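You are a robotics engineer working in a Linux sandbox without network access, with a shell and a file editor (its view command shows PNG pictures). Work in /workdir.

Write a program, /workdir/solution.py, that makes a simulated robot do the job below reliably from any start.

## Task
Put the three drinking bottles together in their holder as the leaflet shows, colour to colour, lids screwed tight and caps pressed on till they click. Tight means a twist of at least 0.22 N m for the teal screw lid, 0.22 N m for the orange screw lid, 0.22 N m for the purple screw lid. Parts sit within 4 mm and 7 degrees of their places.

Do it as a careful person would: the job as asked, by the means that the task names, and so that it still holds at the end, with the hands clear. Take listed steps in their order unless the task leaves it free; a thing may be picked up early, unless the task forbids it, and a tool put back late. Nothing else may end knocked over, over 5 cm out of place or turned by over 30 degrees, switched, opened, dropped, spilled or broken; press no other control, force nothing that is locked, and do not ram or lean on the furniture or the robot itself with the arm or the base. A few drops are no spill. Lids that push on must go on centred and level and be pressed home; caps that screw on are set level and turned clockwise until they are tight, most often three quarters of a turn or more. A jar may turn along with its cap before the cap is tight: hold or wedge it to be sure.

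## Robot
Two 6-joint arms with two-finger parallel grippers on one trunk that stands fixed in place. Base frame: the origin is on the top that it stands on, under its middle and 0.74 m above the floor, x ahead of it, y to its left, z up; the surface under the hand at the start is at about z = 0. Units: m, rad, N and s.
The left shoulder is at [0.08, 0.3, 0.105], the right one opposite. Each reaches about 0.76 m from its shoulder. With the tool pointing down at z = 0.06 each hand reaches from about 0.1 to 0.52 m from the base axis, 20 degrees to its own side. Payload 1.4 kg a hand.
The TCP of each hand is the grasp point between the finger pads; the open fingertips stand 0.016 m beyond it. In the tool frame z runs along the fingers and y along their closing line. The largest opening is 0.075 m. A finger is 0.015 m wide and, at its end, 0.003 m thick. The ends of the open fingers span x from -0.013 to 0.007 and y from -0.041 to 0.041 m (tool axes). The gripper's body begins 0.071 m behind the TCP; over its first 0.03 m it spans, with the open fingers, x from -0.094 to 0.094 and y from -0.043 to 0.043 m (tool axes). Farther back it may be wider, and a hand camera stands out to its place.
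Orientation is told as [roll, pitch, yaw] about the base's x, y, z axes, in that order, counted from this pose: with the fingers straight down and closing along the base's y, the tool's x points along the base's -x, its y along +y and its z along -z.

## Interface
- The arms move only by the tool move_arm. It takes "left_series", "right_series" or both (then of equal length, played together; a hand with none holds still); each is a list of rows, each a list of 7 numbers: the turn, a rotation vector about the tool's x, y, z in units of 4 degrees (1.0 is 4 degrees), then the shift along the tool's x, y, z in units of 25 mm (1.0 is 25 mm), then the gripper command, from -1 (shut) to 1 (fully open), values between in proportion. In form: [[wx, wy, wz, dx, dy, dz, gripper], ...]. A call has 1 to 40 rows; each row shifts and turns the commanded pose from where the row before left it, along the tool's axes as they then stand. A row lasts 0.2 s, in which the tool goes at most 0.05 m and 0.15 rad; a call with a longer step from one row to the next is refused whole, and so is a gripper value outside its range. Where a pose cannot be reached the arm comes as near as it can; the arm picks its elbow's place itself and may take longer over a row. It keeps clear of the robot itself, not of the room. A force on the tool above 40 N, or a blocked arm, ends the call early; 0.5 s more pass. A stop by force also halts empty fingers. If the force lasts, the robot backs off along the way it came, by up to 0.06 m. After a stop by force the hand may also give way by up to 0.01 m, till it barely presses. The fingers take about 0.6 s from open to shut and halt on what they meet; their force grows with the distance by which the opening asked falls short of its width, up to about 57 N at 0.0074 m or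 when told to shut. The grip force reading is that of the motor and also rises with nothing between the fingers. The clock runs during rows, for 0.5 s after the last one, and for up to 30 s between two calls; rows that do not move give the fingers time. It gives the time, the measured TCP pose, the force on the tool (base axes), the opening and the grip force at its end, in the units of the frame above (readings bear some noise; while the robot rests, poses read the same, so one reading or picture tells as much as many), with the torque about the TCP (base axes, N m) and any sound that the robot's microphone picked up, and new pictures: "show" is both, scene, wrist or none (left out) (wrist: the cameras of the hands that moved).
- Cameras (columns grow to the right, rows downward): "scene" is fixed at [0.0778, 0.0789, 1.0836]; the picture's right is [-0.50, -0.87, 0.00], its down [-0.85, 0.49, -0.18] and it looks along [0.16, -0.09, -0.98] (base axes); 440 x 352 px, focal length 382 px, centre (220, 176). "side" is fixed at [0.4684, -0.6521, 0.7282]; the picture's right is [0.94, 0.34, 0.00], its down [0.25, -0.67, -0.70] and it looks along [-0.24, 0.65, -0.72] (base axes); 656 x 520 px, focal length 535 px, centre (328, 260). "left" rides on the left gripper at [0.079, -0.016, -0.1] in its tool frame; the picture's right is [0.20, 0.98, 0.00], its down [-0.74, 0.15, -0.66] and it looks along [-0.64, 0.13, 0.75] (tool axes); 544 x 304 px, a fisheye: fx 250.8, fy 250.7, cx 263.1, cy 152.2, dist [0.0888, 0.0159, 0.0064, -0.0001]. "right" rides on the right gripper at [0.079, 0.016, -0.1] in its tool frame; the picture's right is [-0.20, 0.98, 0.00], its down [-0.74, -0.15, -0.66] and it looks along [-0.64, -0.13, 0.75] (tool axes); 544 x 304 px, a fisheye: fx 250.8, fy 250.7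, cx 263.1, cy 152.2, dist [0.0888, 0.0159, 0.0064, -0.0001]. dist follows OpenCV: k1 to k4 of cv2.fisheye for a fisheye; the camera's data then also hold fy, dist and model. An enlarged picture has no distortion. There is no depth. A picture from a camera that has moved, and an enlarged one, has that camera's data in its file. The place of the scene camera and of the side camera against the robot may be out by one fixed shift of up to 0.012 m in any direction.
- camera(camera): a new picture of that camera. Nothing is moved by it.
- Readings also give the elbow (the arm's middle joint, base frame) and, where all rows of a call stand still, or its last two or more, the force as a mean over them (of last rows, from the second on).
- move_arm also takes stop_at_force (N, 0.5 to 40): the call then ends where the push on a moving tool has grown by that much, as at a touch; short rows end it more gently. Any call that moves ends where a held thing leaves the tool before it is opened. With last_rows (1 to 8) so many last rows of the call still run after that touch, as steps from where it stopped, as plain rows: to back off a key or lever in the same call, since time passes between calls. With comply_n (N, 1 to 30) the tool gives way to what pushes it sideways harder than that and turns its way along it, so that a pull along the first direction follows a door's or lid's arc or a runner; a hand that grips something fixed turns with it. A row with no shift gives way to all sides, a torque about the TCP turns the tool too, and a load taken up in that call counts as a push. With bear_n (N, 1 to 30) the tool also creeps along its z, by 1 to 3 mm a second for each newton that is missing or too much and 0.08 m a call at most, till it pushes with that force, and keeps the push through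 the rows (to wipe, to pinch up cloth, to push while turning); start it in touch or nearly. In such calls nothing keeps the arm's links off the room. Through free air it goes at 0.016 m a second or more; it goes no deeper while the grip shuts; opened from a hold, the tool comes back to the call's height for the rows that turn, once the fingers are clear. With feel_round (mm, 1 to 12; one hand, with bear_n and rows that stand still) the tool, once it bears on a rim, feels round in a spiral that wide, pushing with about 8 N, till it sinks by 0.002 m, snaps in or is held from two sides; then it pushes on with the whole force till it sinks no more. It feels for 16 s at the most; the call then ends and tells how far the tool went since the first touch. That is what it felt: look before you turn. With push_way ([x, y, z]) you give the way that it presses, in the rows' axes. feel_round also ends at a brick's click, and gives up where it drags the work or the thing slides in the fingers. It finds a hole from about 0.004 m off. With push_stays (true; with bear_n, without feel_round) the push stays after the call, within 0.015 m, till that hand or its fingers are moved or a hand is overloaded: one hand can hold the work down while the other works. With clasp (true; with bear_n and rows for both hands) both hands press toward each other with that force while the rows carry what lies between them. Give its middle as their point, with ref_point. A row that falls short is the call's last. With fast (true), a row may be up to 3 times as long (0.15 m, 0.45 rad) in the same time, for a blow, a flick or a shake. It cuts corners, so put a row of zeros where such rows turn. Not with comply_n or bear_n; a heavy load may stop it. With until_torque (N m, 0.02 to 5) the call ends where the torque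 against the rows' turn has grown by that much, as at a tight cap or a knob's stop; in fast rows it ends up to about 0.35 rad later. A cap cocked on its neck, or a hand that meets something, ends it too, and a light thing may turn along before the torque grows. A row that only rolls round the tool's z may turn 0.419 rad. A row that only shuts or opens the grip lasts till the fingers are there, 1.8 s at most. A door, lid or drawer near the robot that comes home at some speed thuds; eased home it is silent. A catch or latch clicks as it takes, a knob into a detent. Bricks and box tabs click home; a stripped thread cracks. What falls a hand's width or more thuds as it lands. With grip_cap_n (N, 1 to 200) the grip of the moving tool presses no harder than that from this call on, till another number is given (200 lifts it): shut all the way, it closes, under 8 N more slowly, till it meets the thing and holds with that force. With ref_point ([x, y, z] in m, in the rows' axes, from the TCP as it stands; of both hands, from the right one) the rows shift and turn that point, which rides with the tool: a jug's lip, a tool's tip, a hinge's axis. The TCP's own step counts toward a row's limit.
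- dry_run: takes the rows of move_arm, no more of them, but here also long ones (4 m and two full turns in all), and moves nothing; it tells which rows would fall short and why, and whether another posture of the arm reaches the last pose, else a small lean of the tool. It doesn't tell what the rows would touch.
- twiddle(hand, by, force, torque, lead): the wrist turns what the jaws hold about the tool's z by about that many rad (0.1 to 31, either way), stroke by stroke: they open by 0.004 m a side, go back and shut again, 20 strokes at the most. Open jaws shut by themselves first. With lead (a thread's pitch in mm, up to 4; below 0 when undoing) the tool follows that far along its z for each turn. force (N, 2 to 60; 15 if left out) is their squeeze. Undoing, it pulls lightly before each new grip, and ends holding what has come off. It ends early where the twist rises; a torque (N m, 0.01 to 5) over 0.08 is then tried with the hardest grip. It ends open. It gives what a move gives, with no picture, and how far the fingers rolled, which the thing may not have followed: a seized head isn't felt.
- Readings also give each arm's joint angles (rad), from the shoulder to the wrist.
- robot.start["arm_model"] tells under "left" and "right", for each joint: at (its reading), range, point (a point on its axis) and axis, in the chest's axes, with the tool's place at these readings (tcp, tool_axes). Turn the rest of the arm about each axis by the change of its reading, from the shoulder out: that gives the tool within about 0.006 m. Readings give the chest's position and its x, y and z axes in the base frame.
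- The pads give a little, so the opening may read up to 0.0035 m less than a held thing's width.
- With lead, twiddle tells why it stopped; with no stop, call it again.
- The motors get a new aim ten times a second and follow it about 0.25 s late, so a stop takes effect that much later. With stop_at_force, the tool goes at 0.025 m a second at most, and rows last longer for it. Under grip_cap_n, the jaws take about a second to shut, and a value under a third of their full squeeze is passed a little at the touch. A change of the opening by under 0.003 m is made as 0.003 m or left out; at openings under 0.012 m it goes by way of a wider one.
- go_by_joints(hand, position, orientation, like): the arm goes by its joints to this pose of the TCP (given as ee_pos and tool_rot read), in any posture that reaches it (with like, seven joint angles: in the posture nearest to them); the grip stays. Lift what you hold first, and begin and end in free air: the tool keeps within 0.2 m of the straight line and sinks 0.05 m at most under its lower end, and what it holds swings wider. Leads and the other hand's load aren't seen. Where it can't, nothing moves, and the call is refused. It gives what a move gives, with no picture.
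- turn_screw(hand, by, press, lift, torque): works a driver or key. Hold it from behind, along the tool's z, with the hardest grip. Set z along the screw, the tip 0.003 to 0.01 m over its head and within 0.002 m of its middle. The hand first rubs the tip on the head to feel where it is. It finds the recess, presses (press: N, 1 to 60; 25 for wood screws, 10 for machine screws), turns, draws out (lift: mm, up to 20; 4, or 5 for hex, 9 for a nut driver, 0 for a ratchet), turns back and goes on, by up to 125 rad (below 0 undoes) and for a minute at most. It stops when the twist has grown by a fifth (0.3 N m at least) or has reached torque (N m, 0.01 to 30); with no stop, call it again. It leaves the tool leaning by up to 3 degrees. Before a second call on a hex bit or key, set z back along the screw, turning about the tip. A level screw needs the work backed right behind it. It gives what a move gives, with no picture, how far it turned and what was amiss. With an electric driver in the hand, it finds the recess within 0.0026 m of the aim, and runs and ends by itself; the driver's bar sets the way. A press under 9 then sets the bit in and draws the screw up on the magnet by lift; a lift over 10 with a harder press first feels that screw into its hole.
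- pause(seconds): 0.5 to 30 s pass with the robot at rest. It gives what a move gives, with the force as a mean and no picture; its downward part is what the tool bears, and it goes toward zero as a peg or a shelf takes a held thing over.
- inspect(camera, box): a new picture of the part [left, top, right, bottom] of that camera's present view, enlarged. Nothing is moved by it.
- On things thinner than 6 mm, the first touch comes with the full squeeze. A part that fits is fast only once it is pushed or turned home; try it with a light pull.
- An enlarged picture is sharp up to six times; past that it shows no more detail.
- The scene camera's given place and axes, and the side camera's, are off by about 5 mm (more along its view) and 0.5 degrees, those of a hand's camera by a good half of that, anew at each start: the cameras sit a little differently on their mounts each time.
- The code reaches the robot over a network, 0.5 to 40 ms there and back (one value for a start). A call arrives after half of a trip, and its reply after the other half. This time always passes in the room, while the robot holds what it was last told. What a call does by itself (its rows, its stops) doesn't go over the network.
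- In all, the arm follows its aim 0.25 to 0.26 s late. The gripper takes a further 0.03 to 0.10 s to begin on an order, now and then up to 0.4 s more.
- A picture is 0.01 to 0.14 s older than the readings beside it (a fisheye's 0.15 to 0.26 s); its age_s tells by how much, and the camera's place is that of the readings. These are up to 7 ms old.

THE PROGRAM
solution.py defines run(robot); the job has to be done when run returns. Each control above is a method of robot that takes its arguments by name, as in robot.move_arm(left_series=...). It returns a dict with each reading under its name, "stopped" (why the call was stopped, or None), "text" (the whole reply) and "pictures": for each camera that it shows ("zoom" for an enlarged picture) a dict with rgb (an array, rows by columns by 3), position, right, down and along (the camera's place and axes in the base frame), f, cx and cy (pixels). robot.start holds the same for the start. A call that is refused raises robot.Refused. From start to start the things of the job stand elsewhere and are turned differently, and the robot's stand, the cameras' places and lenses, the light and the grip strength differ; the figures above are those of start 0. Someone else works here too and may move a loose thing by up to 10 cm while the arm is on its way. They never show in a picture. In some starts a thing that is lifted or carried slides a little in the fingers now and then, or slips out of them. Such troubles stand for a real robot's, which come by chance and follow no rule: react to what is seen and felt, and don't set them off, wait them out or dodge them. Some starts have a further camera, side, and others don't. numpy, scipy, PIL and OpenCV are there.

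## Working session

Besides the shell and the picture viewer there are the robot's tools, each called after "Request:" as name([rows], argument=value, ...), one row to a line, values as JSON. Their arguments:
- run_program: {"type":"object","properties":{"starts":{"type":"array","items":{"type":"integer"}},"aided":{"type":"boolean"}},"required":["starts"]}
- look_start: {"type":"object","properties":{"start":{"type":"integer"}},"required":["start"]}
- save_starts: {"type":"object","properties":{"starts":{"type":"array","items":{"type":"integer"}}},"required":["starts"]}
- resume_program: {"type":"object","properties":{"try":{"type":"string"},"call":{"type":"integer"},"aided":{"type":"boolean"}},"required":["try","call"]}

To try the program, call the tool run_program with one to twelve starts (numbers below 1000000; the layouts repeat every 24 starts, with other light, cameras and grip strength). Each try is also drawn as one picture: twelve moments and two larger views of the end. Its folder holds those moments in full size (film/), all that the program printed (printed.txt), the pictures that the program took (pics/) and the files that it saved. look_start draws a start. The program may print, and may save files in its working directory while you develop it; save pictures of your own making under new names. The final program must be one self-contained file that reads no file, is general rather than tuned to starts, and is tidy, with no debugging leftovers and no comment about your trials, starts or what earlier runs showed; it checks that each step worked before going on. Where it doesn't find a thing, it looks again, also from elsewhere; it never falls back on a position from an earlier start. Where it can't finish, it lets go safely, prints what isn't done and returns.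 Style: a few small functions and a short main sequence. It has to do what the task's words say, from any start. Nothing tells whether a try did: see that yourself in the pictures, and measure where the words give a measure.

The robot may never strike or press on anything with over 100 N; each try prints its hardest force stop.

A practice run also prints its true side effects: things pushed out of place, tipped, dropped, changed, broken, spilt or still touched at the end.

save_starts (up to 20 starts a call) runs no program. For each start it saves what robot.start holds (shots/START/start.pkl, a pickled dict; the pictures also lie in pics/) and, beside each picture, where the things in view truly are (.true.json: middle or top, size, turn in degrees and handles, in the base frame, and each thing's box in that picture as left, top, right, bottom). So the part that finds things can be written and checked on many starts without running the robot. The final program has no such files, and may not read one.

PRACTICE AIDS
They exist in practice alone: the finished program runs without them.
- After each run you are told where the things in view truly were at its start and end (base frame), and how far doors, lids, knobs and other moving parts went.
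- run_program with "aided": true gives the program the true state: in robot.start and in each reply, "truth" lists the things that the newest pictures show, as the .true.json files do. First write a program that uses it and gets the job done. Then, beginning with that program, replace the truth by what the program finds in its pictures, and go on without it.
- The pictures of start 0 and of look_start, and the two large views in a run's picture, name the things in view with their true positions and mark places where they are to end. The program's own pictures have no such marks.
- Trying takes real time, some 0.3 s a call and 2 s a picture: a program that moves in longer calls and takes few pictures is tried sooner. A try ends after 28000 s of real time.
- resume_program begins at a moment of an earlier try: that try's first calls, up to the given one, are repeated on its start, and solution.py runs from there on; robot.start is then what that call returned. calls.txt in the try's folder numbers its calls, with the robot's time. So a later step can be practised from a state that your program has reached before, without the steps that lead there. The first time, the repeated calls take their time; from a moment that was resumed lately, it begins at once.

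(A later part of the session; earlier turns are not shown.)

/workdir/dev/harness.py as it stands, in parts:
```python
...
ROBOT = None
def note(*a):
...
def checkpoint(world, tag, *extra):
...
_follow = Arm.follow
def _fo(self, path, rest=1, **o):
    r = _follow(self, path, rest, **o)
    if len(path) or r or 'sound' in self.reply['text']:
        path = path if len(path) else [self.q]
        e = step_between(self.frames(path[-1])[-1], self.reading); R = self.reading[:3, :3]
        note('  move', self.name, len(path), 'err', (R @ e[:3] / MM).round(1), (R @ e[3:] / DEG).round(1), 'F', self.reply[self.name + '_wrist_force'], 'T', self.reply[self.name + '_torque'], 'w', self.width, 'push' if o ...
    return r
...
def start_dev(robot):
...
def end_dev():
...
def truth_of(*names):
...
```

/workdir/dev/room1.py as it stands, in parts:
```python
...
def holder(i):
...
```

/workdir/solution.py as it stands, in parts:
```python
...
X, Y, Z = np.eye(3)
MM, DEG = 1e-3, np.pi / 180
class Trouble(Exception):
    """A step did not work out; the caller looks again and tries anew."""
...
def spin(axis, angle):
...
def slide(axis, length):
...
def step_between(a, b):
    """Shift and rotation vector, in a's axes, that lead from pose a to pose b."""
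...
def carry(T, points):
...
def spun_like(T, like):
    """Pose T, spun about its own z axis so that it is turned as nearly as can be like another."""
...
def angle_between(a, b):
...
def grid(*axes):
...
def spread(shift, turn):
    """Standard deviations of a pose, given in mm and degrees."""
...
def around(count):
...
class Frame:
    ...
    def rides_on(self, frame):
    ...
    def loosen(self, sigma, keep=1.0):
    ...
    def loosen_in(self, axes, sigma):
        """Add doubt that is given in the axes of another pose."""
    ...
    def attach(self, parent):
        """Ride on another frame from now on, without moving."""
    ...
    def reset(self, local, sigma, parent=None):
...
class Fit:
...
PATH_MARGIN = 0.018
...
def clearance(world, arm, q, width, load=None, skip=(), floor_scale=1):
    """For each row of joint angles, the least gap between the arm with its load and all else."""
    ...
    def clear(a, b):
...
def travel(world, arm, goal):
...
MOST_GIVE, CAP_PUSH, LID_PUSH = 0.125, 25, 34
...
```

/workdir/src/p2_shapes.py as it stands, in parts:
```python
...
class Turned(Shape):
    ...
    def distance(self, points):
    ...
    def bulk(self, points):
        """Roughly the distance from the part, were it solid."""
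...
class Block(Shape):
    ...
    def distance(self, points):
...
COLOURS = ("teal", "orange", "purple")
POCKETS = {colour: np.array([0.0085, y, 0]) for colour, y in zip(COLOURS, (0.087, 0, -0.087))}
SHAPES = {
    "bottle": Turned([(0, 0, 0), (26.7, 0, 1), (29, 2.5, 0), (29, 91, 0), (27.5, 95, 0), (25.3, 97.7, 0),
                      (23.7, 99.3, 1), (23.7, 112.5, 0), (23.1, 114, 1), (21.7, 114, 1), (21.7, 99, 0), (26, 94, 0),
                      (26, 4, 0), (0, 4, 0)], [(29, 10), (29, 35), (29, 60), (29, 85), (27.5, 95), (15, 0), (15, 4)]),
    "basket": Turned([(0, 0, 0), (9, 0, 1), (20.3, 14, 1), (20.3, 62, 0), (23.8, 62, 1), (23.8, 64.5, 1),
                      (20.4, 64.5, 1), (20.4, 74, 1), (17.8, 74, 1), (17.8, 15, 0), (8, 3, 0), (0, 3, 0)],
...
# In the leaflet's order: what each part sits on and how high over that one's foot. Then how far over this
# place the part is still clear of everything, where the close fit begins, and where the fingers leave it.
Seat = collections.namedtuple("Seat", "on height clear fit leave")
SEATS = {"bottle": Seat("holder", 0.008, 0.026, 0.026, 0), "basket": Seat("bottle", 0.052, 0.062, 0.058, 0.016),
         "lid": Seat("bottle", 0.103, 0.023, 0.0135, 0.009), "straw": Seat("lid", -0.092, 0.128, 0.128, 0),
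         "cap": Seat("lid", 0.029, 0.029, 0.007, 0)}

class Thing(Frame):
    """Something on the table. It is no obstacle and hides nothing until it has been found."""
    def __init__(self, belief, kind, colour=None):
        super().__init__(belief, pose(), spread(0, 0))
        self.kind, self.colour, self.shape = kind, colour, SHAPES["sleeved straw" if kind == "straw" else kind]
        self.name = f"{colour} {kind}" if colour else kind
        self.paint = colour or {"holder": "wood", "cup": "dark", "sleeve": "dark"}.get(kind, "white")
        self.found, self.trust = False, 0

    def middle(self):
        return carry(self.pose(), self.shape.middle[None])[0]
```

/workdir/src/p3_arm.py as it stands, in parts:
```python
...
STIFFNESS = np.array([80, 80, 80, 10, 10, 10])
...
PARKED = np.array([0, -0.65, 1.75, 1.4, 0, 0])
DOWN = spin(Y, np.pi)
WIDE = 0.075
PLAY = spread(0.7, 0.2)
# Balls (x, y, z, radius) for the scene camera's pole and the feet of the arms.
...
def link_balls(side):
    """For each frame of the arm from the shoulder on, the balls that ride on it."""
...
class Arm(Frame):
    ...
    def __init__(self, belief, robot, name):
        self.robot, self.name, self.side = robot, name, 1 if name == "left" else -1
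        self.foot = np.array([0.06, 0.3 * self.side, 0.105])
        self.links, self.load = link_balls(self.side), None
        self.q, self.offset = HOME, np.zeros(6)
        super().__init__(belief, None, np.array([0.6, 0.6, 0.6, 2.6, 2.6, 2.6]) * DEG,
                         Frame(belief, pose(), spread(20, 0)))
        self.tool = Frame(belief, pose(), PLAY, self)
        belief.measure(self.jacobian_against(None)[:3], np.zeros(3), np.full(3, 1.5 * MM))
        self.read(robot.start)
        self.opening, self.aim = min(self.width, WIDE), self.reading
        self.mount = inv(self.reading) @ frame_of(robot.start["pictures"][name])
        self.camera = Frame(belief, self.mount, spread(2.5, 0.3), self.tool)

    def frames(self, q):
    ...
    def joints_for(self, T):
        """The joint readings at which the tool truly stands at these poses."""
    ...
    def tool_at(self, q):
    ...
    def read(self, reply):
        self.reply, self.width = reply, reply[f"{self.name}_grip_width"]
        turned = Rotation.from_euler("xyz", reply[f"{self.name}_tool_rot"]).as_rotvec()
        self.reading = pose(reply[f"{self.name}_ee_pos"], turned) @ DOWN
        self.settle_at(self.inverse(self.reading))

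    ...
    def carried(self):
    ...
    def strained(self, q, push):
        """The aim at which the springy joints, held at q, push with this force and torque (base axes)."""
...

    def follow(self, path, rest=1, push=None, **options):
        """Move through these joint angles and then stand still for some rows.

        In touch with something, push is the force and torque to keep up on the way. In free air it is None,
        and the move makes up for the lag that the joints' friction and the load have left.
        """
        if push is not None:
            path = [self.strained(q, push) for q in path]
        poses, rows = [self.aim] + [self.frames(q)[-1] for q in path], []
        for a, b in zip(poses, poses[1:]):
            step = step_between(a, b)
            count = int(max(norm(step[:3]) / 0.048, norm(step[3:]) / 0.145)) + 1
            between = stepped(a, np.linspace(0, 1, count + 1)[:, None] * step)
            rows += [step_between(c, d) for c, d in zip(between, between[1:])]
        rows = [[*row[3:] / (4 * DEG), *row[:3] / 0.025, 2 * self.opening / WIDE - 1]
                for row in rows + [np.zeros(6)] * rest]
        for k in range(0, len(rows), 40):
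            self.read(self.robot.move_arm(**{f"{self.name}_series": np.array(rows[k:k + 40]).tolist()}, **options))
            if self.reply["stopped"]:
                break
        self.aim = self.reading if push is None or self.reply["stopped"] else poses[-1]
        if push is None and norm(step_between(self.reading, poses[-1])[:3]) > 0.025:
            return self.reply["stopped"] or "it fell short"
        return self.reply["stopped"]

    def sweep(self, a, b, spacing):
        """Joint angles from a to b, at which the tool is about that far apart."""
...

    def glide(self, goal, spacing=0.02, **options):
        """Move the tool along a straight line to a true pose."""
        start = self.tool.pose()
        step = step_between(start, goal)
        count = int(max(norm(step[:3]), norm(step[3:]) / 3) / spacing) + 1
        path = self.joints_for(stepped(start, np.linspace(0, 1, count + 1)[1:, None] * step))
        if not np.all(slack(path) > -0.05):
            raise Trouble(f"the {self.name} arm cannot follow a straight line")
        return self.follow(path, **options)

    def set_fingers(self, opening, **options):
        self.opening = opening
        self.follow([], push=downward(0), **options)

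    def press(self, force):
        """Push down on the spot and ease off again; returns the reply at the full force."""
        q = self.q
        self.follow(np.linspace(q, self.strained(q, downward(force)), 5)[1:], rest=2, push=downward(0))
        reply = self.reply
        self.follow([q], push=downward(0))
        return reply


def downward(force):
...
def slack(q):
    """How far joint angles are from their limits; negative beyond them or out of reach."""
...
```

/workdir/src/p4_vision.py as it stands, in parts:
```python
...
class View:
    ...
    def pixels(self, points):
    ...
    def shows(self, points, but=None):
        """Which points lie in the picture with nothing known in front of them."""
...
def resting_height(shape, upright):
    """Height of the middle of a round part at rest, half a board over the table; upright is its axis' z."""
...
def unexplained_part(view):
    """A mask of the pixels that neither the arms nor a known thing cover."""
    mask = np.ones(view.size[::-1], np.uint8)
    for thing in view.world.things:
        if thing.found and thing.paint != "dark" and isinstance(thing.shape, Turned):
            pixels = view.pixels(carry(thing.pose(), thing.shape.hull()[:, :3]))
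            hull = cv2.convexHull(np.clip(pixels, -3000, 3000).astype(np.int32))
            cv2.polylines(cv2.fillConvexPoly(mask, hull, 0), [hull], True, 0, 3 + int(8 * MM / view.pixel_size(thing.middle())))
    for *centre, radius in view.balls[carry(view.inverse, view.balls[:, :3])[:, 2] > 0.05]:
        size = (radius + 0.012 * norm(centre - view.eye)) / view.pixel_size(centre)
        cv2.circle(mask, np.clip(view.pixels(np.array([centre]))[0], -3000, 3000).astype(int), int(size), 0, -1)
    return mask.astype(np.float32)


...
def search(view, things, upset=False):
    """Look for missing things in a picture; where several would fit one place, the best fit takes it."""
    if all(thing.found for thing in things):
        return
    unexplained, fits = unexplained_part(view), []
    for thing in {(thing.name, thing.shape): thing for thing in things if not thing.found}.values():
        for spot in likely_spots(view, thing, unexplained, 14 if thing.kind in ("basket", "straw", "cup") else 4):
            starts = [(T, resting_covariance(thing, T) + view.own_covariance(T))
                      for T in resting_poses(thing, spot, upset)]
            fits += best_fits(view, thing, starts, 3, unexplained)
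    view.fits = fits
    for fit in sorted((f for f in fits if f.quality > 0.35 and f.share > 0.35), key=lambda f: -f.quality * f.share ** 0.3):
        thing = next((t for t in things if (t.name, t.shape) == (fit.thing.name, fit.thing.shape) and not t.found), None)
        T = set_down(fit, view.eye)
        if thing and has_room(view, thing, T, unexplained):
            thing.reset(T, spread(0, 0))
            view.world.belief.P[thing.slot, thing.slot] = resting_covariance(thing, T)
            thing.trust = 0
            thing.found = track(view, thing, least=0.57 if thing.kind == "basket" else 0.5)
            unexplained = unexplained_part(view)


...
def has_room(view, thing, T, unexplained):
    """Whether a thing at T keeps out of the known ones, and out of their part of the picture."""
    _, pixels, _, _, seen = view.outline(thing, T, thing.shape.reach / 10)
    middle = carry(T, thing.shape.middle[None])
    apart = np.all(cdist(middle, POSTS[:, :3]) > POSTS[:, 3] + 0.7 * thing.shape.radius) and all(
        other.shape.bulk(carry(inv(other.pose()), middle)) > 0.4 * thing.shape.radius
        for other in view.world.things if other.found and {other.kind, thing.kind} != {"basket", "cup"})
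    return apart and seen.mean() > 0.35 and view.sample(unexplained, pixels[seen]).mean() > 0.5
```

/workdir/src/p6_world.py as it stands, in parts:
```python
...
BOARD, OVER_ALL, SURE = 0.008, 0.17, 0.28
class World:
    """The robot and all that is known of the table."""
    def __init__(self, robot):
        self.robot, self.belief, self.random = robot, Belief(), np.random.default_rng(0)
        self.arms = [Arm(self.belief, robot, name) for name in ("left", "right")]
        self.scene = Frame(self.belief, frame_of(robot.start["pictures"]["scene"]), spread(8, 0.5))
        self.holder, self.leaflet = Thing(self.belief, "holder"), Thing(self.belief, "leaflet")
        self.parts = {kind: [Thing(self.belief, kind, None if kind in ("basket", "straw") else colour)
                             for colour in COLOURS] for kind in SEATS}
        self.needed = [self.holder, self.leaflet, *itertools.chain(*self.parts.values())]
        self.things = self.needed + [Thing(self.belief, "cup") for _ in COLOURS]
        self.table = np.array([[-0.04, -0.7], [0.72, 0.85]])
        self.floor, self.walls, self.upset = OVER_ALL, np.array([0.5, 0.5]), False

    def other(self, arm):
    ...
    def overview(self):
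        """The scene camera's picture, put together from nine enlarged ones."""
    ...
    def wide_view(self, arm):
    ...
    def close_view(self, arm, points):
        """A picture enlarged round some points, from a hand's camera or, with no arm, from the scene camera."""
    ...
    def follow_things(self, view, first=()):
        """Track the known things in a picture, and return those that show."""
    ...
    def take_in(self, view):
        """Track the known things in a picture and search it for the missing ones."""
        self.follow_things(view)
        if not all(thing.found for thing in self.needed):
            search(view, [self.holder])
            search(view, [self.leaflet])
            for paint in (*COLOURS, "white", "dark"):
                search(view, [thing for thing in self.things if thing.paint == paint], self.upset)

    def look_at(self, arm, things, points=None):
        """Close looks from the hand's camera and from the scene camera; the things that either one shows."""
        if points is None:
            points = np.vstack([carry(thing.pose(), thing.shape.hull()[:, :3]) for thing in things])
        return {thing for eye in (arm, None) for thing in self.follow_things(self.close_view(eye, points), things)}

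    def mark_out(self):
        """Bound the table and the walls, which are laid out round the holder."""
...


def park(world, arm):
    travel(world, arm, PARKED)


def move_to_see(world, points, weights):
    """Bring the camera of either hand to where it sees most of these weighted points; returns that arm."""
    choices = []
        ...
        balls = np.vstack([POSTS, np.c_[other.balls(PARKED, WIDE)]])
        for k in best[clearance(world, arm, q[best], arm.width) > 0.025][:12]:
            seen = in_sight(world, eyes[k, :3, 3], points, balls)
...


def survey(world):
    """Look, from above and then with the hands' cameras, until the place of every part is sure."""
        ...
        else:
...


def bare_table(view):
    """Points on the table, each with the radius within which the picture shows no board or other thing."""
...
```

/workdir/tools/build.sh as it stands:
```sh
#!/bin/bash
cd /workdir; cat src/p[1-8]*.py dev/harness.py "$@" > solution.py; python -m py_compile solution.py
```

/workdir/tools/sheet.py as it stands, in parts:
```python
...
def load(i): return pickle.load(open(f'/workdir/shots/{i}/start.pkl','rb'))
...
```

```bash
cd /workdir && export OMP_NUM_THREADS=1 OPENBLAS_NUM_THREADS=1 && python - <<'EOF'
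def sub(p, a, b):
    s = open(p).read(); assert s.count(a) == 1, (p, a, s.count(a)); open(p, 'w').write(s.replace(a, b))
sub('src/p2_shapes.py', '''        self.found, self.trust = False, 0

    def middle(self):
        return carry(self.pose(), self.shape.middle[None])[0]
''', '''        self.found, self.trust, self.looks, self.mishaps = False, 0, 0, 0

    def middle(self):
        return carry(self.pose(), self.shape.middle[None])[0]

    def hull(self):
        return carry(self.pose(), self.shape.hull()[:, :3])

    def doubt(self):
        """Allow that it, or what it stands in, has been moved."""
        if isinstance(self.parent, Thing):
            return self.parent.doubt()
        self.trust, self.looks = min(self.trust, 0.1), 0
        self.loosen_in(pose(self.middle()), spread([10, 10, 1], [1, 1, 5]))


class Place:
    """Where a part of one kind belongs at the bottle of one colour, once the place before it is done."""

    def __init__(self, kind, colour, seat, before):
        self.colour, self.name, self.seat, self.before = colour, f"{kind} ({colour})", seat, before
        self.local = pose(POCKETS[colour] * (kind == "bottle") + SEATS[kind].height * Z)
        self.part, self.done = None, False

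    def pose(self, above=0):
        return self.seat.pose() @ self.local @ slide(Z, above)

    def is_open(self):
        return not self.done and (self.before is None or self.before.done)
''')
sub('src/p3_arm.py', '''        self.links, self.load = link_balls(self.side), None
''', '''        self.links, self.load, self.sounds, self.gape = link_balls(self.side), None, "", WIDE
''')
sub('src/p3_arm.py', '''        self.reply, self.width = reply, reply[f"{self.name}_grip_width"]
''', '''        self.reply, self.width = reply, reply[f"{self.name}_grip_width"]
        self.sounds += str(reply.get("heard", ""))
''')
sub('src/p3_arm.py', '''    def set_fingers(self, opening, **options):
        self.opening = opening
        self.follow([], push=downward(0), **options)

    def press(self, force):
        """Push down on the spot and ease off again; returns the reply at the full force."""
        q = self.q
        self.follow(np.linspace(q, self.strained(q, downward(force)), 5)[1:], rest=2, push=downward(0))
        reply = self.reply
        self.follow([q], push=downward(0))
        return reply
''', '''    def set_fingers(self, opening):
        self.opening, self.gape = opening, opening or self.gape
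        self.follow([], push=downward(0))

    def give(self, q, force):
        """How far the aim must lie from the tool for a downward push, as a share of what the arm allows."""
        aim = self.strained(q, downward(force))
        give = norm(self.tool_at(aim)[..., :3, 3] - self.tool_at(q)[..., :3, 3], axis=-1) / MOST_GIVE
        return np.where(slack(aim) > -0.05, give, np.inf)
''')
sub('src/p3_arm.py', 'WIDE = 0.075\n', 'WIDE, MOST_GIVE = 0.075, 0.125\n')
sub('src/p3_arm.py', 'def glide(self, goal, spacing=0.02, **options):', 'def glide(self, goal, spacing=0.02, push=None):')
sub('src/p3_arm.py', 'return self.follow(path, **options)', 'return self.follow(path, push=push)')
sub('src/p3_arm.py', 'def follow(self, path, rest=1, push=None, **options):', 'def follow(self, path, rest=1, push=None):')
sub('src/p3_arm.py', '.tolist()}, **options))', '.tolist()}))')
sub('src/p4_vision.py', '''            thing.trust = 0
            thing.found''', '''            thing.trust, thing.looks = 0, 0
            thing.found''')
sub('src/p4_vision.py', '''            pixels = view.pixels(carry(thing.pose(), thing.shape.hull()[:, :3]))
''', '''            pixels = view.pixels(thing.hull())
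''')
sub('src/p4_vision.py', '''if other.found and {other.kind, thing.kind} != {"basket", "cup"})''', '''
        if other.found and not other.rides_on(thing) and {other.kind, thing.kind} != {"basket", "cup"})''')
s = open('src/p4_vision.py').read().replace('for other in view.world.things \n', 'for other in view.world.things\n'); open('src/p4_vision.py', 'w').write(s)

sub('src/p6_world.py', '''        self.needed = [self.holder''', '''        self.places, before = {}, [None] * len(COLOURS)
        for kind, seat in SEATS.items():
            seats = self.parts.get(seat.on, [self.holder] * len(COLOURS))
            self.places[kind] = before = [Place(kind, *each) for each in zip(COLOURS, seats, before)]
        self.needed = [self.holder''')
sub('src/p6_world.py', '''points = np.vstack([carry(thing.pose(), thing.shape.hull()[:, :3]) for thing in things])''', '''points = np.vstack([thing.hull() for thing in things])''')
sub('src/p6_world.py', '''q[best], arm.width) > 0.025]''', '''q[best], arm.width, arm.carried()) > 0.02]''')
sub('src/p6_world.py', '''    def mark_out(self):''', '''    def lose(self, part):
        """Forget where a part is; it may have fallen and lie in any way."""
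        part.attach(None)
        part.found, self.upset = False, True

    def mark_out(self):''')
s = open('src/p6_world.py').read()
a = s.index('def survey(world)'); b = s.index('def bare_table')
s = s[:a] + '''def examine(world, thing):
    """Look closely at a thing from above and, if doubt remains, with a hand's camera. True if it shows."""
    thing.looks += 1
    shown = world.follow_things(world.close_view(None, thing.hull()), [thing])
    if thing.found and (thing not in shown or thing.trust < SURE):
        arm = move_to_see(world, thing.middle()[None] + thing.shape.reach * Z, 1)
        shown += world.follow_things(world.close_view(arm, thing.hull()), [thing])
    return thing in shown


def survey(world):
    """Look, from above and then with the hands' cameras, until the place of every part is sure."""
    park(world, *world.arms)
    world.holder.loosen(spread([1, 1, 0], [0, 0, 0.3]))
    world.floor, view = OVER_ALL, world.overview()
    world.take_in(view)
    world.bare = bare_table(view)
    cells = grid(*(np.arange(a, b, 0.02) for a, b in zip(*world.table)), [0.03])
    unseen = 1 - 0.8 * view.shows(cells)
    for _ in range(30):
        doubtful = [t for t in world.needed if t.found and t.trust < SURE and t.looks < 3 and not t.parent]
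        if doubtful:
            examine(world, min(doubtful, key=lambda t: t.trust))
        elif not all(thing.found for thing in world.needed):
            view = world.wide_view(move_to_see(world, cells, unseen))
            world.take_in(view)
            unseen *= 1 - 0.8 * view.shows(cells) * (norm(cells - view.eye, axis=1) < 0.55)
        else:
            break
    park(world, *world.arms)
    world.floor = BOARD


''' + s[b:]
s = s.replace('''def park(world, arm):
    travel(world, arm, PARKED)
''', '''def park(world, *arms):
    for arm in arms:
        travel(world, arm, PARKED)
''')
s = s.replace('''            search(view, [self.holder])
''', '''            search(view, [self.holder])
            self.mark_out()
''')
open('src/p6_world.py', 'w').write(s)
EOF
cat > src/p7_grasp.py <<'EOF'


# ---------------------------------------------------------------------------------------------- grasps

# For each part, the heights on its axis at which it may be held, and its width there.
HOLDS = {"bottle": ((0.078, 0.06), 0.058), "basket": ((0.069,), 0.0476), "lid": ((0.021, 0.028), 0.057),
         "straw": ((0.145,), 0.014), "cap": ((0.023, 0.029), 0.039)}
SPINS = spin(Z, around(48))
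STAND_OFF, LIFT = 0.06, 0.06
CAP_PUSH, LID_PUSH = 16, 34


def opening_for(part):
    return min(HOLDS[part.kind][1] + 0.022, WIDE)


def grips_on(world, arm, part):
    """Poses of the tool in the part's axes, with the fingers across it, and how much each is disliked."""
    heights = HOLDS[part.kind][0]
    height, tilt, back = grid(heights, np.arange(-150, 151, 10) * DEG, (0, 6 * MM)).T
    grips = slide(Z, height) @ spin(Y, np.pi - tilt) @ slide(Z, -back)
    hand = arm.links[-1][1]
    free = (part.shape.distance(carry(grips, hand[:, :3])) - hand[:, 3]).min(1) > 8 * MM
    dislike = ((tilt - 30 * DEG) / (60 * DEG)) ** 2 / 2 + 0.3 * (height != heights[0]) + 0.6 * (back > 0)
    return grips[free], (dislike + part.mishaps * world.random.random(len(grips)))[free]


def hold_costs(world, arm, part, T, grips, rise, force=0):
    """For each spin of the part at pose T and each grip, the cost of holding it there and above; inf if that fails."""
    tool = (T @ SPINS)[:, None] @ grips
    q = arm.joints_for(np.array([tool, tool @ slide(Z, -STAND_OFF), slide(Z, rise / 2) @ tool, slide(Z, rise) @ tool]))
    room, costs = slack(q).min(0), np.full(tool.shape[:2], np.inf)
    able = (room > 0.03) & (tool[..., 2, 3] - np.abs(tool[..., 2, 1]) * opening_for(part) / 2 > world.floor)
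    if able.any():
        gap = clearance(world, arm, q[:, able], opening_for(part), skip=[part], floor_scale=4).min(0)
        bent = np.abs(q[0, able, 4:]) @ [0.25, 0.1] + np.maximum(0, 1 - room[able] / 0.15) ** 2
        give = arm.give(q[0, able], force)
        costs[able] = np.where((gap > 2.5 * MM) & (give < 1),
                               bent + give ** 2 + 4 * np.maximum(0, 1 - gap / 0.015) ** 2, np.inf)
    return costs


def seat_costs(world, part, place, arm, grips):
    return hold_costs(world, arm, part, place.pose(), grips, SEATS[part.kind].clear + 0.03,
                      CAP_PUSH * (part.kind == "cap"))


def table_costs(world, part, T, arm, grips):
    return hold_costs(world, arm, part, T, grips, LIFT)


Plan = collections.namedtuple("Plan", "cost arm part grip")


def cheapest(choices):
    return min(choices, key=lambda choice: choice[0])


def plan_move(world, part, start, end_costs):
    """The cheapest way to take a part from a pose, given what each arm and grip costs at the other end."""
    plans = []
    for arm in world.arms:
        grips, costs = grips_on(world, arm, part)
        at_start = table_costs(world, part, start, arm, grips)
        costs = costs + at_start.min(0)
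        able = np.isfinite(costs)
        if able.any():
            costs[able] += end_costs(arm, grips[able]).min(0)
        k = costs.argmin()
        plans.append(Plan(costs[k], arm, part, SPINS[at_start[:, k].argmin()] @ grips[k]))
    return cheapest(plans)


def plan_delivery(world, part, start, place):
    return plan_move(world, part, start, functools.partial(seat_costs, world, part, place))


def stopovers(world, part):
    """Poses on the bare table in which a part may be put down, each with the fear that it rolls away."""
    (cells, room), random = world.bare, np.random.default_rng(part.mishaps)
    near = (cells[:, 0] > 0.1) & (cells[:, 0] < 0.5) & (np.abs(cells[:, 1]) < 0.5) & (room > 0.025)
    for cell in random.permutation(cells[near])[:400]:
        lean = random.choice({"basket": (0, 86), "straw": (90,)}.get(part.kind, (0, 90))) * DEG
        T = pose(cell + (resting_height(part.shape, np.cos(lean)) - BOARD / 2) * Z) \
            @ spin(Z, random.uniform(0, 2 * np.pi)) @ spin(Y, lean) @ pose(-part.shape.middle)
        hull = carry(T, part.shape.hull()[:, :3])
        beneath = cdist(carry(T, np.outer((0, 0.5, 1), Z * part.shape.height))[:, :2], cells[:, :2]).argmin(1)
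        if room[beneath].min() > 0.02 and all(t.shape.bulk(carry(inv(t.pose()), hull)).min() > 0.02
                                              for t in world.things if t.found and t is not part):
            yield T, 2 * (lean > 0)


def plan_stopover(world, part, place, first_leg):
    """A stopover from which a part can go on to its place, if it has one: the cost, the first leg and the pose."""
    best, tried = (np.inf, None, None), 0
    for T, fear in stopovers(world, part):
        leg = first_leg(T)
        if leg.cost + fear < best[0]:
            onward = plan_delivery(world, part, T, place).cost if place else 0
            best = cheapest([best, (leg.cost + fear + onward, leg, T)])
        tried += np.isfinite(best[0])
        if tried > 30:
            break
    return best


def plan_stroke(world, lid):
    """The arm, and the tool's poses in the bottle's axes, for the best clockwise stroke on a lid."""
    grips = slide(Z, SEATS["lid"].height + 0.026) @ spin(Y, np.pi - np.arange(0, 41, 5) * DEG)
    best = (0, None, None)
    for arm in world.arms:
        worth = np.maximum(1 - hold_costs(world, arm, lid, lid.parent.pose(), grips, 0, LID_PUSH) / 2.5, -100)
        runs = np.cumsum([np.roll(worth, k, 0) for k in range(26)], 0)
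        length, first, grip = np.unravel_index(runs.argmax(), runs.shape)
        if length >= 3 and runs.max() > best[0]:
            best = runs.max(), arm, SPINS[first - np.arange(length + 1)] @ grips[grip]
    if best[1] is None:
        raise Trouble(f"no room to turn the {lid.name}")
    return best[1:]
EOF
cat > src/p8_skills.py <<'EOF'


# ---------------------------------------------------------------------------------------------- handling

def reach_for(world, arm, part, anchor, grip):
    """Bring the open fingers round a part, with two looks on the way; the grip is given in the anchor's axes."""
    planned, known = anchor.pose(), [thing for thing in world.needed if thing.found]
    arm.set_fingers(opening_for(part))
    travel(world, arm, arm.joints_for(planned @ grip @ slide(Z, -STAND_OFF)))
    for back in (0.025, 0):
        if part not in world.look_at(arm, [part]) or not all(thing.found for thing in known):
            part.doubt()
            raise Trouble(f"the {part.name} or a thing beside it does not show where it was")
        goal = spun_like(anchor.pose(), planned) @ grip
        if arm.glide(goal @ slide(Z, -back)):
            raise Trouble(f"the hand met something on its way to the {part.name}")
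    arm.settle_on(goal)


def close_on(arm, part):
    arm.set_fingers(0)
    note("width", arm.width, arm.reply[f"{arm.name}_finger_force"])
    if abs(arm.width - HOLDS[part.kind][1] + 2 * MM) > 7.5 * MM:
        part.doubt()
        raise Trouble(f"the fingers closed to {arm.width / MM:.0f} mm on the {part.name}")


def pick(world, arm, part, grip):
    """Grip a part and lift it. From then on it rides with the tool, centred between the fingers."""
    reach_for(world, arm, part, part, grip)
    close_on(arm, part)
    if part.shape is SHAPES["sleeved straw"]:
        sleeve = Thing(world.belief, "sleeve")
        sleeve.reset(part.pose(), spread(1, 1))
        part.shape, sleeve.found, sleeve.trust = SHAPES["straw"], True, SURE
        world.things.append(sleeve)
    held = inv(arm.tool.pose()) @ part.pose()
    centre = carry(held, inv(held)[2, 3] * Z[None])[0]
    held = pose(centre * [1, 0, 1], np.cross(held[:3, 2], held[:3, 2] * [1, 0, 1])) @ pose(-centre) @ held
    part.reset(held, spread(0, 0), arm.tool)
    part.loosen_in(arm.tool.pose(), spread([2, 0.6, 2], [1.5, 2.5, 1.5]))
    arm.load = part
    carry_to(arm, slide(Z, LIFT) @ part.pose())


def holds(arm):
    return arm.width > HOLDS[arm.load.kind][1] - 0.01


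def carry_to(arm, T, **options):
    """Move the held part along a straight line to a pose."""
    stopped = arm.glide(spun_like(T, arm.load.pose()) @ inv(arm.load.local), **options)
    if not holds(arm):
        raise Trouble(f"the {arm.load.name} slipped out of the fingers")
    if stopped:
        raise Trouble(f"the {arm.load.name} met something: {stopped}")


def bring_over(world, arm, T, costs, rise):
    """Carry the held part to a point over a pose, turned as the costs favour."""
    travel(world, arm, arm.joints_for(slide(Z, rise) @ T @ SPINS[costs.argmin()] @ inv(arm.load.local)))


def misfit(part, T):
    """How far a part is beside and above a pose, and how far it leans from it."""
    here = inv(T) @ part.pose()
    return norm(here[:2, 3]), here[2, 3], angle_between(here[:3, 2], Z)


def watch(world, arm, *others):
    """Look at the held part, which may have slid in the fingers, and at what lies round its foot."""
    part = arm.load
    for slid in (1, 6, 15):
        part.loosen_in(arm.tool.pose(), slid * spread([0.5, 0.05, 0.5], [0.1, 0.7, 0.1]))
        shown = world.look_at(arm, [part, *others], part.pose()[:3, 3] + 0.04 * grid(*[(-1, 1)] * 3))
        if part in shown:
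            return shown
    raise Trouble(f"the {part.name} does not show in the fingers")


def line_up(world, arm, place, height, tolerance):
    """Hold the part about that high over its place, and correct and look until it is centred and level."""
    part = arm.load
    for _ in range(5):
        for sink in np.linspace(3 * MM, 0, 5):
            carry_to(arm, place.pose(height + sink))
            beside, above, _ = misfit(part, place.pose())
            if beside < 0.7 * tolerance and above < height + 5 * MM:
                break
        watch(world, arm, place.seat)
        beside, above, lean = misfit(part, place.pose())
        note("line up", np.array([beside / MM, above / MM, lean / DEG]))
        if beside < tolerance and lean < 1.2 * DEG:
            return


def touch_down(arm, T):
    """Lower the held part a little beyond a pose, so that it bears lightly on what it meets, and ease off."""
    carry_to(arm, slide(Z, -6 * MM) @ T, push=downward(0), spacing=0.012)
    arm.follow([arm.q], push=downward(0))


def insert(world, arm, place):
    """Line the held part up with its place and lower it in; where it lands on the rim, try anew."""
    part, seat, heights = arm.load, place.seat, SEATS[arm.load.kind]
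    seat.loosen(spread([0.5, 0.5, 0.2], 0.2))
    if seat not in watch(world, arm, seat) and world.holder not in world.look_at(arm, [world.holder]):
        seat.doubt()
        raise Trouble(f"the {seat.name} does not show where it was")
    if heights.clear - heights.fit > 8 * MM:
        line_up(world, arm, place, heights.clear + 6 * MM, 2.5 * MM)
    trial = max(heights.fit - 0.012, heights.leave)
    for _ in range(4):
        line_up(world, arm, place, heights.fit + 4 * MM, heights.play)
        touch_down(arm, place.pose(trial))
        seat.loosen(spread([0.3, 0.3, 0.1], 0.2))
        watch(world, arm, seat)
        beside, above, lean = misfit(part, place.pose())
        note("trial", np.array([beside / MM, above / MM, lean / DEG]), truth_of(part.kind))
        if above < (heights.fit + trial) / 2:
            if trial > heights.leave:
                touch_down(arm, place.pose(heights.leave))
            return
    raise Trouble(f"the {part.name} does not go in")


def open_and_leave(arm):
    arm.set_fingers(arm.gape)
    arm.glide(arm.tool.pose() @ slide(Z, -STAND_OFF))


def let_go(arm, local, parent=None):
    """Open the fingers and back away along them; the part is expected to settle at that pose."""
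    part, arm.load = arm.load, None
    part.reset(local, spread([1.5, 1.5, 3], 1.5), parent)
    open_and_leave(arm)


def confirm(world, arm, place, highest):
    """See that the part which the hand has left sits at its place; if not, it counts as loose again."""
    part = place.part
    world.holder.loosen(spread([1, 1, 0], [0, 0, 0.3]))
    shown = part in world.look_at(arm, [part, place.seat]) or any(examine(world, part) for _ in range(3))
    beside, above, lean = misfit(part, place.pose())
    note("confirm", part.name, shown, np.array([beside / MM, above / MM, lean / DEG]), truth_of(part.kind))
    if not shown or beside > 4 * MM or above > highest or lean > 6 * DEG:
        place.part = None
        part.attach(None) if shown else world.lose(part)
        raise Trouble(f"the {part.name} does not sit at its place")


def set_aside(world, arm, place):
    """Put the held part down on the bare table, where a new grip can take it on to its place."""
    part, grip = arm.load, inv(arm.load.local)[None]
    T = plan_stopover(world, part, place, lambda T: Plan(table_costs(world, part, T, arm, grip).min(), arm, part, grip))[2]
    if T is None:
        raise Trouble(f"no place to put the {part.name} down")
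    note("set aside", T[:3, 2:].T)
    bring_over(world, arm, T, table_costs(world, part, T, arm, grip), LIFT)
    with contextlib.suppress(Trouble):
        watch(world, arm)
    carry_to(arm, slide(Z, 8 * MM) @ T)
    touch_down(arm, T)
    let_go(arm, part.pose())
    part.doubt()


def draw_back(world, arm):
    """After trouble, give up a load that has slipped, and leave a tight spot."""
    slipped = arm.load and not holds(arm)
    if slipped:
        world.lose(arm.load)
        arm.load = None
    if not arm.load:
        arm.set_fingers(arm.gape)
    for _ in range(5):
        if clearance(world, arm, arm.q[None], arm.width, arm.carried())[0] < PATH_MARGIN:
            here = arm.tool.pose()
            arm.glide(slide(Z, 0.03) @ here if arm.load or slipped else here @ slide(Z, -0.03))


# ---------------------------------------------------------------------------------------------- fastening

TIGHT, FREE_TURNS, MOST_TURNS = 0.3, 2.3, 7


def twist_once(arm, path, push):
    """One clockwise stroke under a push; returns the twist at its end, by the torque read and the wrist's lag."""
    stopped = arm.follow(path, push=downward(push), rest=2)
    lag = Rotation.from_matrix((arm.reading @ inv(arm.frames(path[-1])[-1]))[:3, :3]).as_rotvec()[2]
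    twist = (arm.reply[f"{arm.name}_torque"][2] + STIFFNESS[-1] * lag) / 2
    arm.follow([arm.q] if stopped else path[-1:], push=downward(0))
    if stopped:
        raise Trouble(f"the stroke was stopped: {stopped}")
    return twist


def screw_tight(world, place):
    """Turn a lid stroke by stroke till the twist stays high; a firm push keeps the bottle from turning along."""
    lid, bottle = place.part, place.seat
    arm, stroke = plan_stroke(world, lid)
    note("stroke", arm.name, len(stroke), stroke[0][:3, 2])
    reach_for(world, arm, lid, bottle, stroke[0])
    poses, twists = bottle.pose() @ stroke, [0]
    path = arm.joints_for(poses)
    for turns in np.arange(0, MOST_TURNS, (len(stroke) - 1) / len(SPINS)):
        close_on(arm, lid)
        twists.append(twist_once(arm, path, LID_PUSH if turns > FREE_TURNS or max(twists) > TIGHT / 2 else 8))
        note("twist", round(turns, 2), round(twists[-1], 3))
        if min(twists[-2:]) > TIGHT:
            break
        arm.set_fingers(arm.gape)
        arm.follow(path[::-1])
        arm.settle_on(poses[0])
    lid.reset(place.local @ slide(Z, 2 * MM), spread([1, 1, 4], 1), bottle)
    open_and_leave(arm)
    confirm(world, arm, place, highest=8 * MM)
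    if min(twists[-2:]) < TIGHT or misfit(lid, place.pose())[1] > 3 * MM:
        raise Trouble(f"the {lid.name} is not tight")


def press_home(arm):
    """Press the gripped cap down, harder each time, as far as the arm allows. True if it clicks."""
    q = arm.q
    for force in (CAP_PUSH, 22, 30):
        if "snap" not in arm.sounds and (force == CAP_PUSH or arm.give(q, force) < 1):
            arm.follow(np.linspace(q, arm.strained(q, downward(force)), 5)[1:], rest=2, push=downward(0))
            arm.follow([q], push=downward(0))
    return "snap" in arm.sounds


def press_again(world, place):
    """Grip a cap that has not clicked with the arm that can press hardest there, and press it home."""
    cap = place.part
    _, arm, _, grip = plan_move(world, cap, cap.pose(),
                                lambda arm, grips: hold_costs(world, arm, cap, cap.pose(), grips, 0, 30))
    reach_for(world, arm, cap, cap, grip)
    arm.sounds = ""
    close_on(arm, cap)
    clicked = press_home(arm)
    open_and_leave(arm)
    confirm(world, arm, place, highest=4 * MM)
    if not clicked:
        raise Trouble(f"the {cap.name} does not click")
EOF
cat > src/p9_main.py <<'EOF'


# ---------------------------------------------------------------------------------------------- the job

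MOST_MISHAPS = 8


def suits(part, place):
    return part.found and part.colour in (None, place.colour) and not isinstance(part.parent, Thing)


def fetch(world, kind, places):
    """Pick up the part that is easiest to bring to one of the places, by a stopover if need be."""
    pairs = [(part, place) for part in world.parts[kind] for place in places if suits(part, place)]
    if not pairs or not world.holder.found:
        raise Trouble(f"no {kind} or no holder is to be seen")
    plan = cheapest(plan_delivery(world, part, part.pose(), place) for part, place in pairs)
    note("direct", plan.cost)
    cost = plan.cost
    for part, place in pairs:
        if cost > 7:
            detour, leg, _ = plan_stopover(world, part, place, lambda T: plan_move(
                world, part, part.pose(), functools.partial(table_costs, world, part, T)))
            cost, plan = cheapest([(cost, plan), (min(detour, 7), leg)]) if detour + 2 < cost else (cost, plan)
    if not np.isfinite(cost):
        raise Trouble(f"no way to bring a {kind} to its place")
    note("plan", plan.part.name, cost, plan.arm.name, plan.grip[:3, 2:].T.ravel(), plan.part.pose()[:3, 2:].T.ravel())
    try:
        pick(world, plan.arm, plan.part, plan.grip)
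    except Trouble:
        plan.part.mishaps += 1
        raise
    return plan.arm


def deliver(world, arm, places):
    """Put the held part in the best of its places, or down for a new grip if this one suits none."""
    part, seat = arm.load, SEATS[arm.load.kind]
    choices = [(seat_costs(world, part, place, arm, inv(part.local)[None]), place) for place in places if suits(part, place)]
    costs, place = min(choices, key=lambda choice: choice[0].min())
    part.mishaps += 1
    if not np.isfinite(costs.min()) or part.mishaps % 4 == 3:
        return set_aside(world, arm, place)
    bring_over(world, arm, place.pose(), costs, seat.clear + 0.03)
    arm.sounds = ""
    insert(world, arm, place)
    fast = press_home(arm) if part.kind == "cap" else part.kind != "lid"
    place.part, rest = part, seat.leave * (part.kind == "lid")
    let_go(arm, place.local @ slide(Z, rest), place.seat)
    confirm(world, arm, place, highest=rest + 3.5 * MM)
    place.done = fast


def advance(world, kind, places):
    """Do the next thing for one step of the leaflet: fasten a part that is in place, or bring the next one."""
    survey(world)
    placed = next((place for place in places if place.part), None)
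    if placed:
        {"lid": screw_tight, "cap": press_again}.get(kind, lambda *_: None)(world, placed)
        placed.done = True
    else:
        deliver(world, next((arm for arm in world.arms if arm.load), None) or fetch(world, kind, places), places)


def attempt(world, action, *arguments):
    """Run an action; after trouble, bring the hands into the clear. True if there was none."""
    try:
        action(world, *arguments)
        return True
    except (Trouble, world.robot.Refused) as trouble:
        print(f"Trouble: {trouble}.")
        note("TROUBLE", trouble)
    for arm in world.arms:
        with contextlib.suppress(Trouble, world.robot.Refused):
            draw_back(world, arm)
    return False


def clear_hands(world):
    for arm in world.arms:
        if arm.load:
            set_aside(world, arm, None)
    park(world, *world.arms)


def unfold(world):
    for arm in world.arms:
        raised = arm.q - 0.6 * np.eye(6)[1]
        arm.follow(np.vstack([arm.sweep(arm.q, raised, 0.03), arm.sweep(raised, PARKED, 0.04)]))


def assemble(world):
    for kind, places in world.places.items():
        mishaps = 0
        while mishaps < MOST_MISHAPS and any(place.is_open() for place in places):
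            checkpoint(world, f"{kind}_{len(ROBOT.log) - 1 + ROBOT.base}")
            mishaps += not attempt(world, advance, kind, [place for place in places if place.is_open()])
        any(attempt(world, clear_hands) for _ in range(3))
    undone = [place.name for places in world.places.values() for place in places if not place.done]
    print("Not done: " + ", ".join(undone) if undone else "All three bottles are put together.")
EOF
python - <<'EOF'
def sub(p, a, b):
    s = open(p).read(); assert s.count(a) == 1, (p, a, s.count(a)); open(p, 'w').write(s.replace(a, b))
sub('/workdir/src/p3_arm.py', '''    def set_fingers(self''', '''    def settle_on(self, goal):
        """Correct what is left of a move, till the tool is close to a true pose."""
        for _ in range(3):
            if norm(step_between(self.tool.pose(), goal)[:3]) > 1.8 * MM:
                self.glide(goal)
        if norm(step_between(self.tool.pose(), goal)[:3]) > 6 * MM:
            raise Trouble(f"the {self.name} hand does not get to its aim")

    def set_fingers(self''')
sub('/workdir/src/p2_shapes.py', '''# place the part is still clear of everything, where the close fit begins, and where the fingers leave it.
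Seat = collections.namedtuple("Seat", "on height clear fit leave")
SEATS = {"bottle": Seat("holder", 0.008, 0.026, 0.026, 0), "basket": Seat("bottle", 0.052, 0.062, 0.058, 0.016),
         "lid": Seat("bottle", 0.103, 0.023, 0.0135, 0.009), "straw": Seat("lid", -0.092, 0.128, 0.128, 0),
         "cap": Seat("lid", 0.029, 0.029, 0.007, 0)}''', '''# place the part is still clear of everything, where the close fit begins, where the fingers leave it, and
# how far off centre it may come in.
Seat = collections.namedtuple("Seat", "on height clear fit leave play")
SEATS = {"bottle": Seat("holder", 0.008, 0.026, 0.026, 0, 0.001),
         "basket": Seat("bottle", 0.052, 0.062, 0.058, 0.016, 0.002),
         "lid": Seat("bottle", 0.103, 0.023, 0.0135, 0.009, 0.0008),
         "straw": Seat("lid", -0.092, 0.128, 0.128, 0, 0.0008),
         "cap": Seat("lid", 0.029, 0.029, 0.007, 0.001, 0.001)}''')
sub('/workdir/dev/harness.py', '''def _fo(self, path, rest=1, **o):
    r = _follow(self, path, rest, **o)''', '''def _fo(self, path, rest=1, **o):
    r = _follow(self, path, rest, **o)''')
EOF
sed -i 's/p\[1-8\]/p[1-9]/' tools/build.sh
cat > dev/full.py <<'EOF'
def run(robot):
    robot = start_dev(robot)
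    try:
        world = World(robot)
        unfold(world)
        assemble(world)
    finally:
        end_dev()
EOF
tools/build.sh dev/full.py; python -m pyflakes solution.py 2>/dev/null | head; cat tools/truth.py; cat dev/t_grip.py
```

```text
import json,glob,os
def truth(i):
    T={}
    for f in sorted(glob.glob(f'/workdir/shots/{i}/pics/*.true.json')):
        for t in json.load(open(f))['things']:
            T[(t['name'],tuple(t['centre']))]=t
    return sorted(T.values(),key=lambda t:(t['name'].split()[-1],t['name'],t['centre']))
if __name__=='__main__':
    for i in range(24):
        if not os.path.exists(f'/workdir/shots/{i}/start.pkl'): continue
        print('==',i)
        s=''
        for t in truth(i):
            n=t['name'].split()
            if n[-1]=='straw' and t['tilt']==0 and abs(t['centre'][2]-0.083)<0.002:
                s+=f" straw({t['centre'][0]:.3f},{t['centre'][1]:.3f})"; continue
            s+=f" {n[0][0]}-{n[-1]}({t['centre'][0]:.3f},{t['centre'][1]:.3f},{t['centre'][2]:.3f}"+(f" T{t['tilt']} y{t['yaw']:.0f}" if t['tilt'] or n[-1] in('board','holder') else '')+')'
        print(s)
import sys,pickle,time,glob;sys.path[:0]=['/workdir/dev','/workdir/tools']
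exec(''.join(open(f).read() for f in sorted(glob.glob('/workdir/src/p[1-6]*.py'))))
from vis0 import View as V0
out=[]
for st,side in((9,'left'),(13,'right')):
    class R: start=pickle.load(open(f'/workdir/shots/{st}/start.pkl','rb'))
    w=World(R);a=w.arms[side=='right'];p=R.start['pictures'][side];v=View(w,p,a.camera,pose())
    uv=grid(np.arange(304),np.arange(544))[:,::-1];P=v.eye+V0(p).ray(uv)*.2
    m=np.concatenate([in_sight(w,v.eye,P[k:k+20000],v.balls) for k in range(0,len(P),20000)]).reshape(304,544)
    im=cv2.resize((255*(p['rgb'][:,:,::-1]/255)**.6).astype(np.uint8),None,fx=1.6,fy=1.6);m=cv2.resize(m.astype(np.uint8),None,fx=1.6,fy=1.6)
    cv2.drawContours(im,cv2.findContours(m,cv2.RETR_LIST,cv2.CHAIN_APPROX_NONE)[0],-1,(0,0,255),1);out.append(im)
cv2.imwrite('/workdir/view/a.png',np.hstack(out))
```

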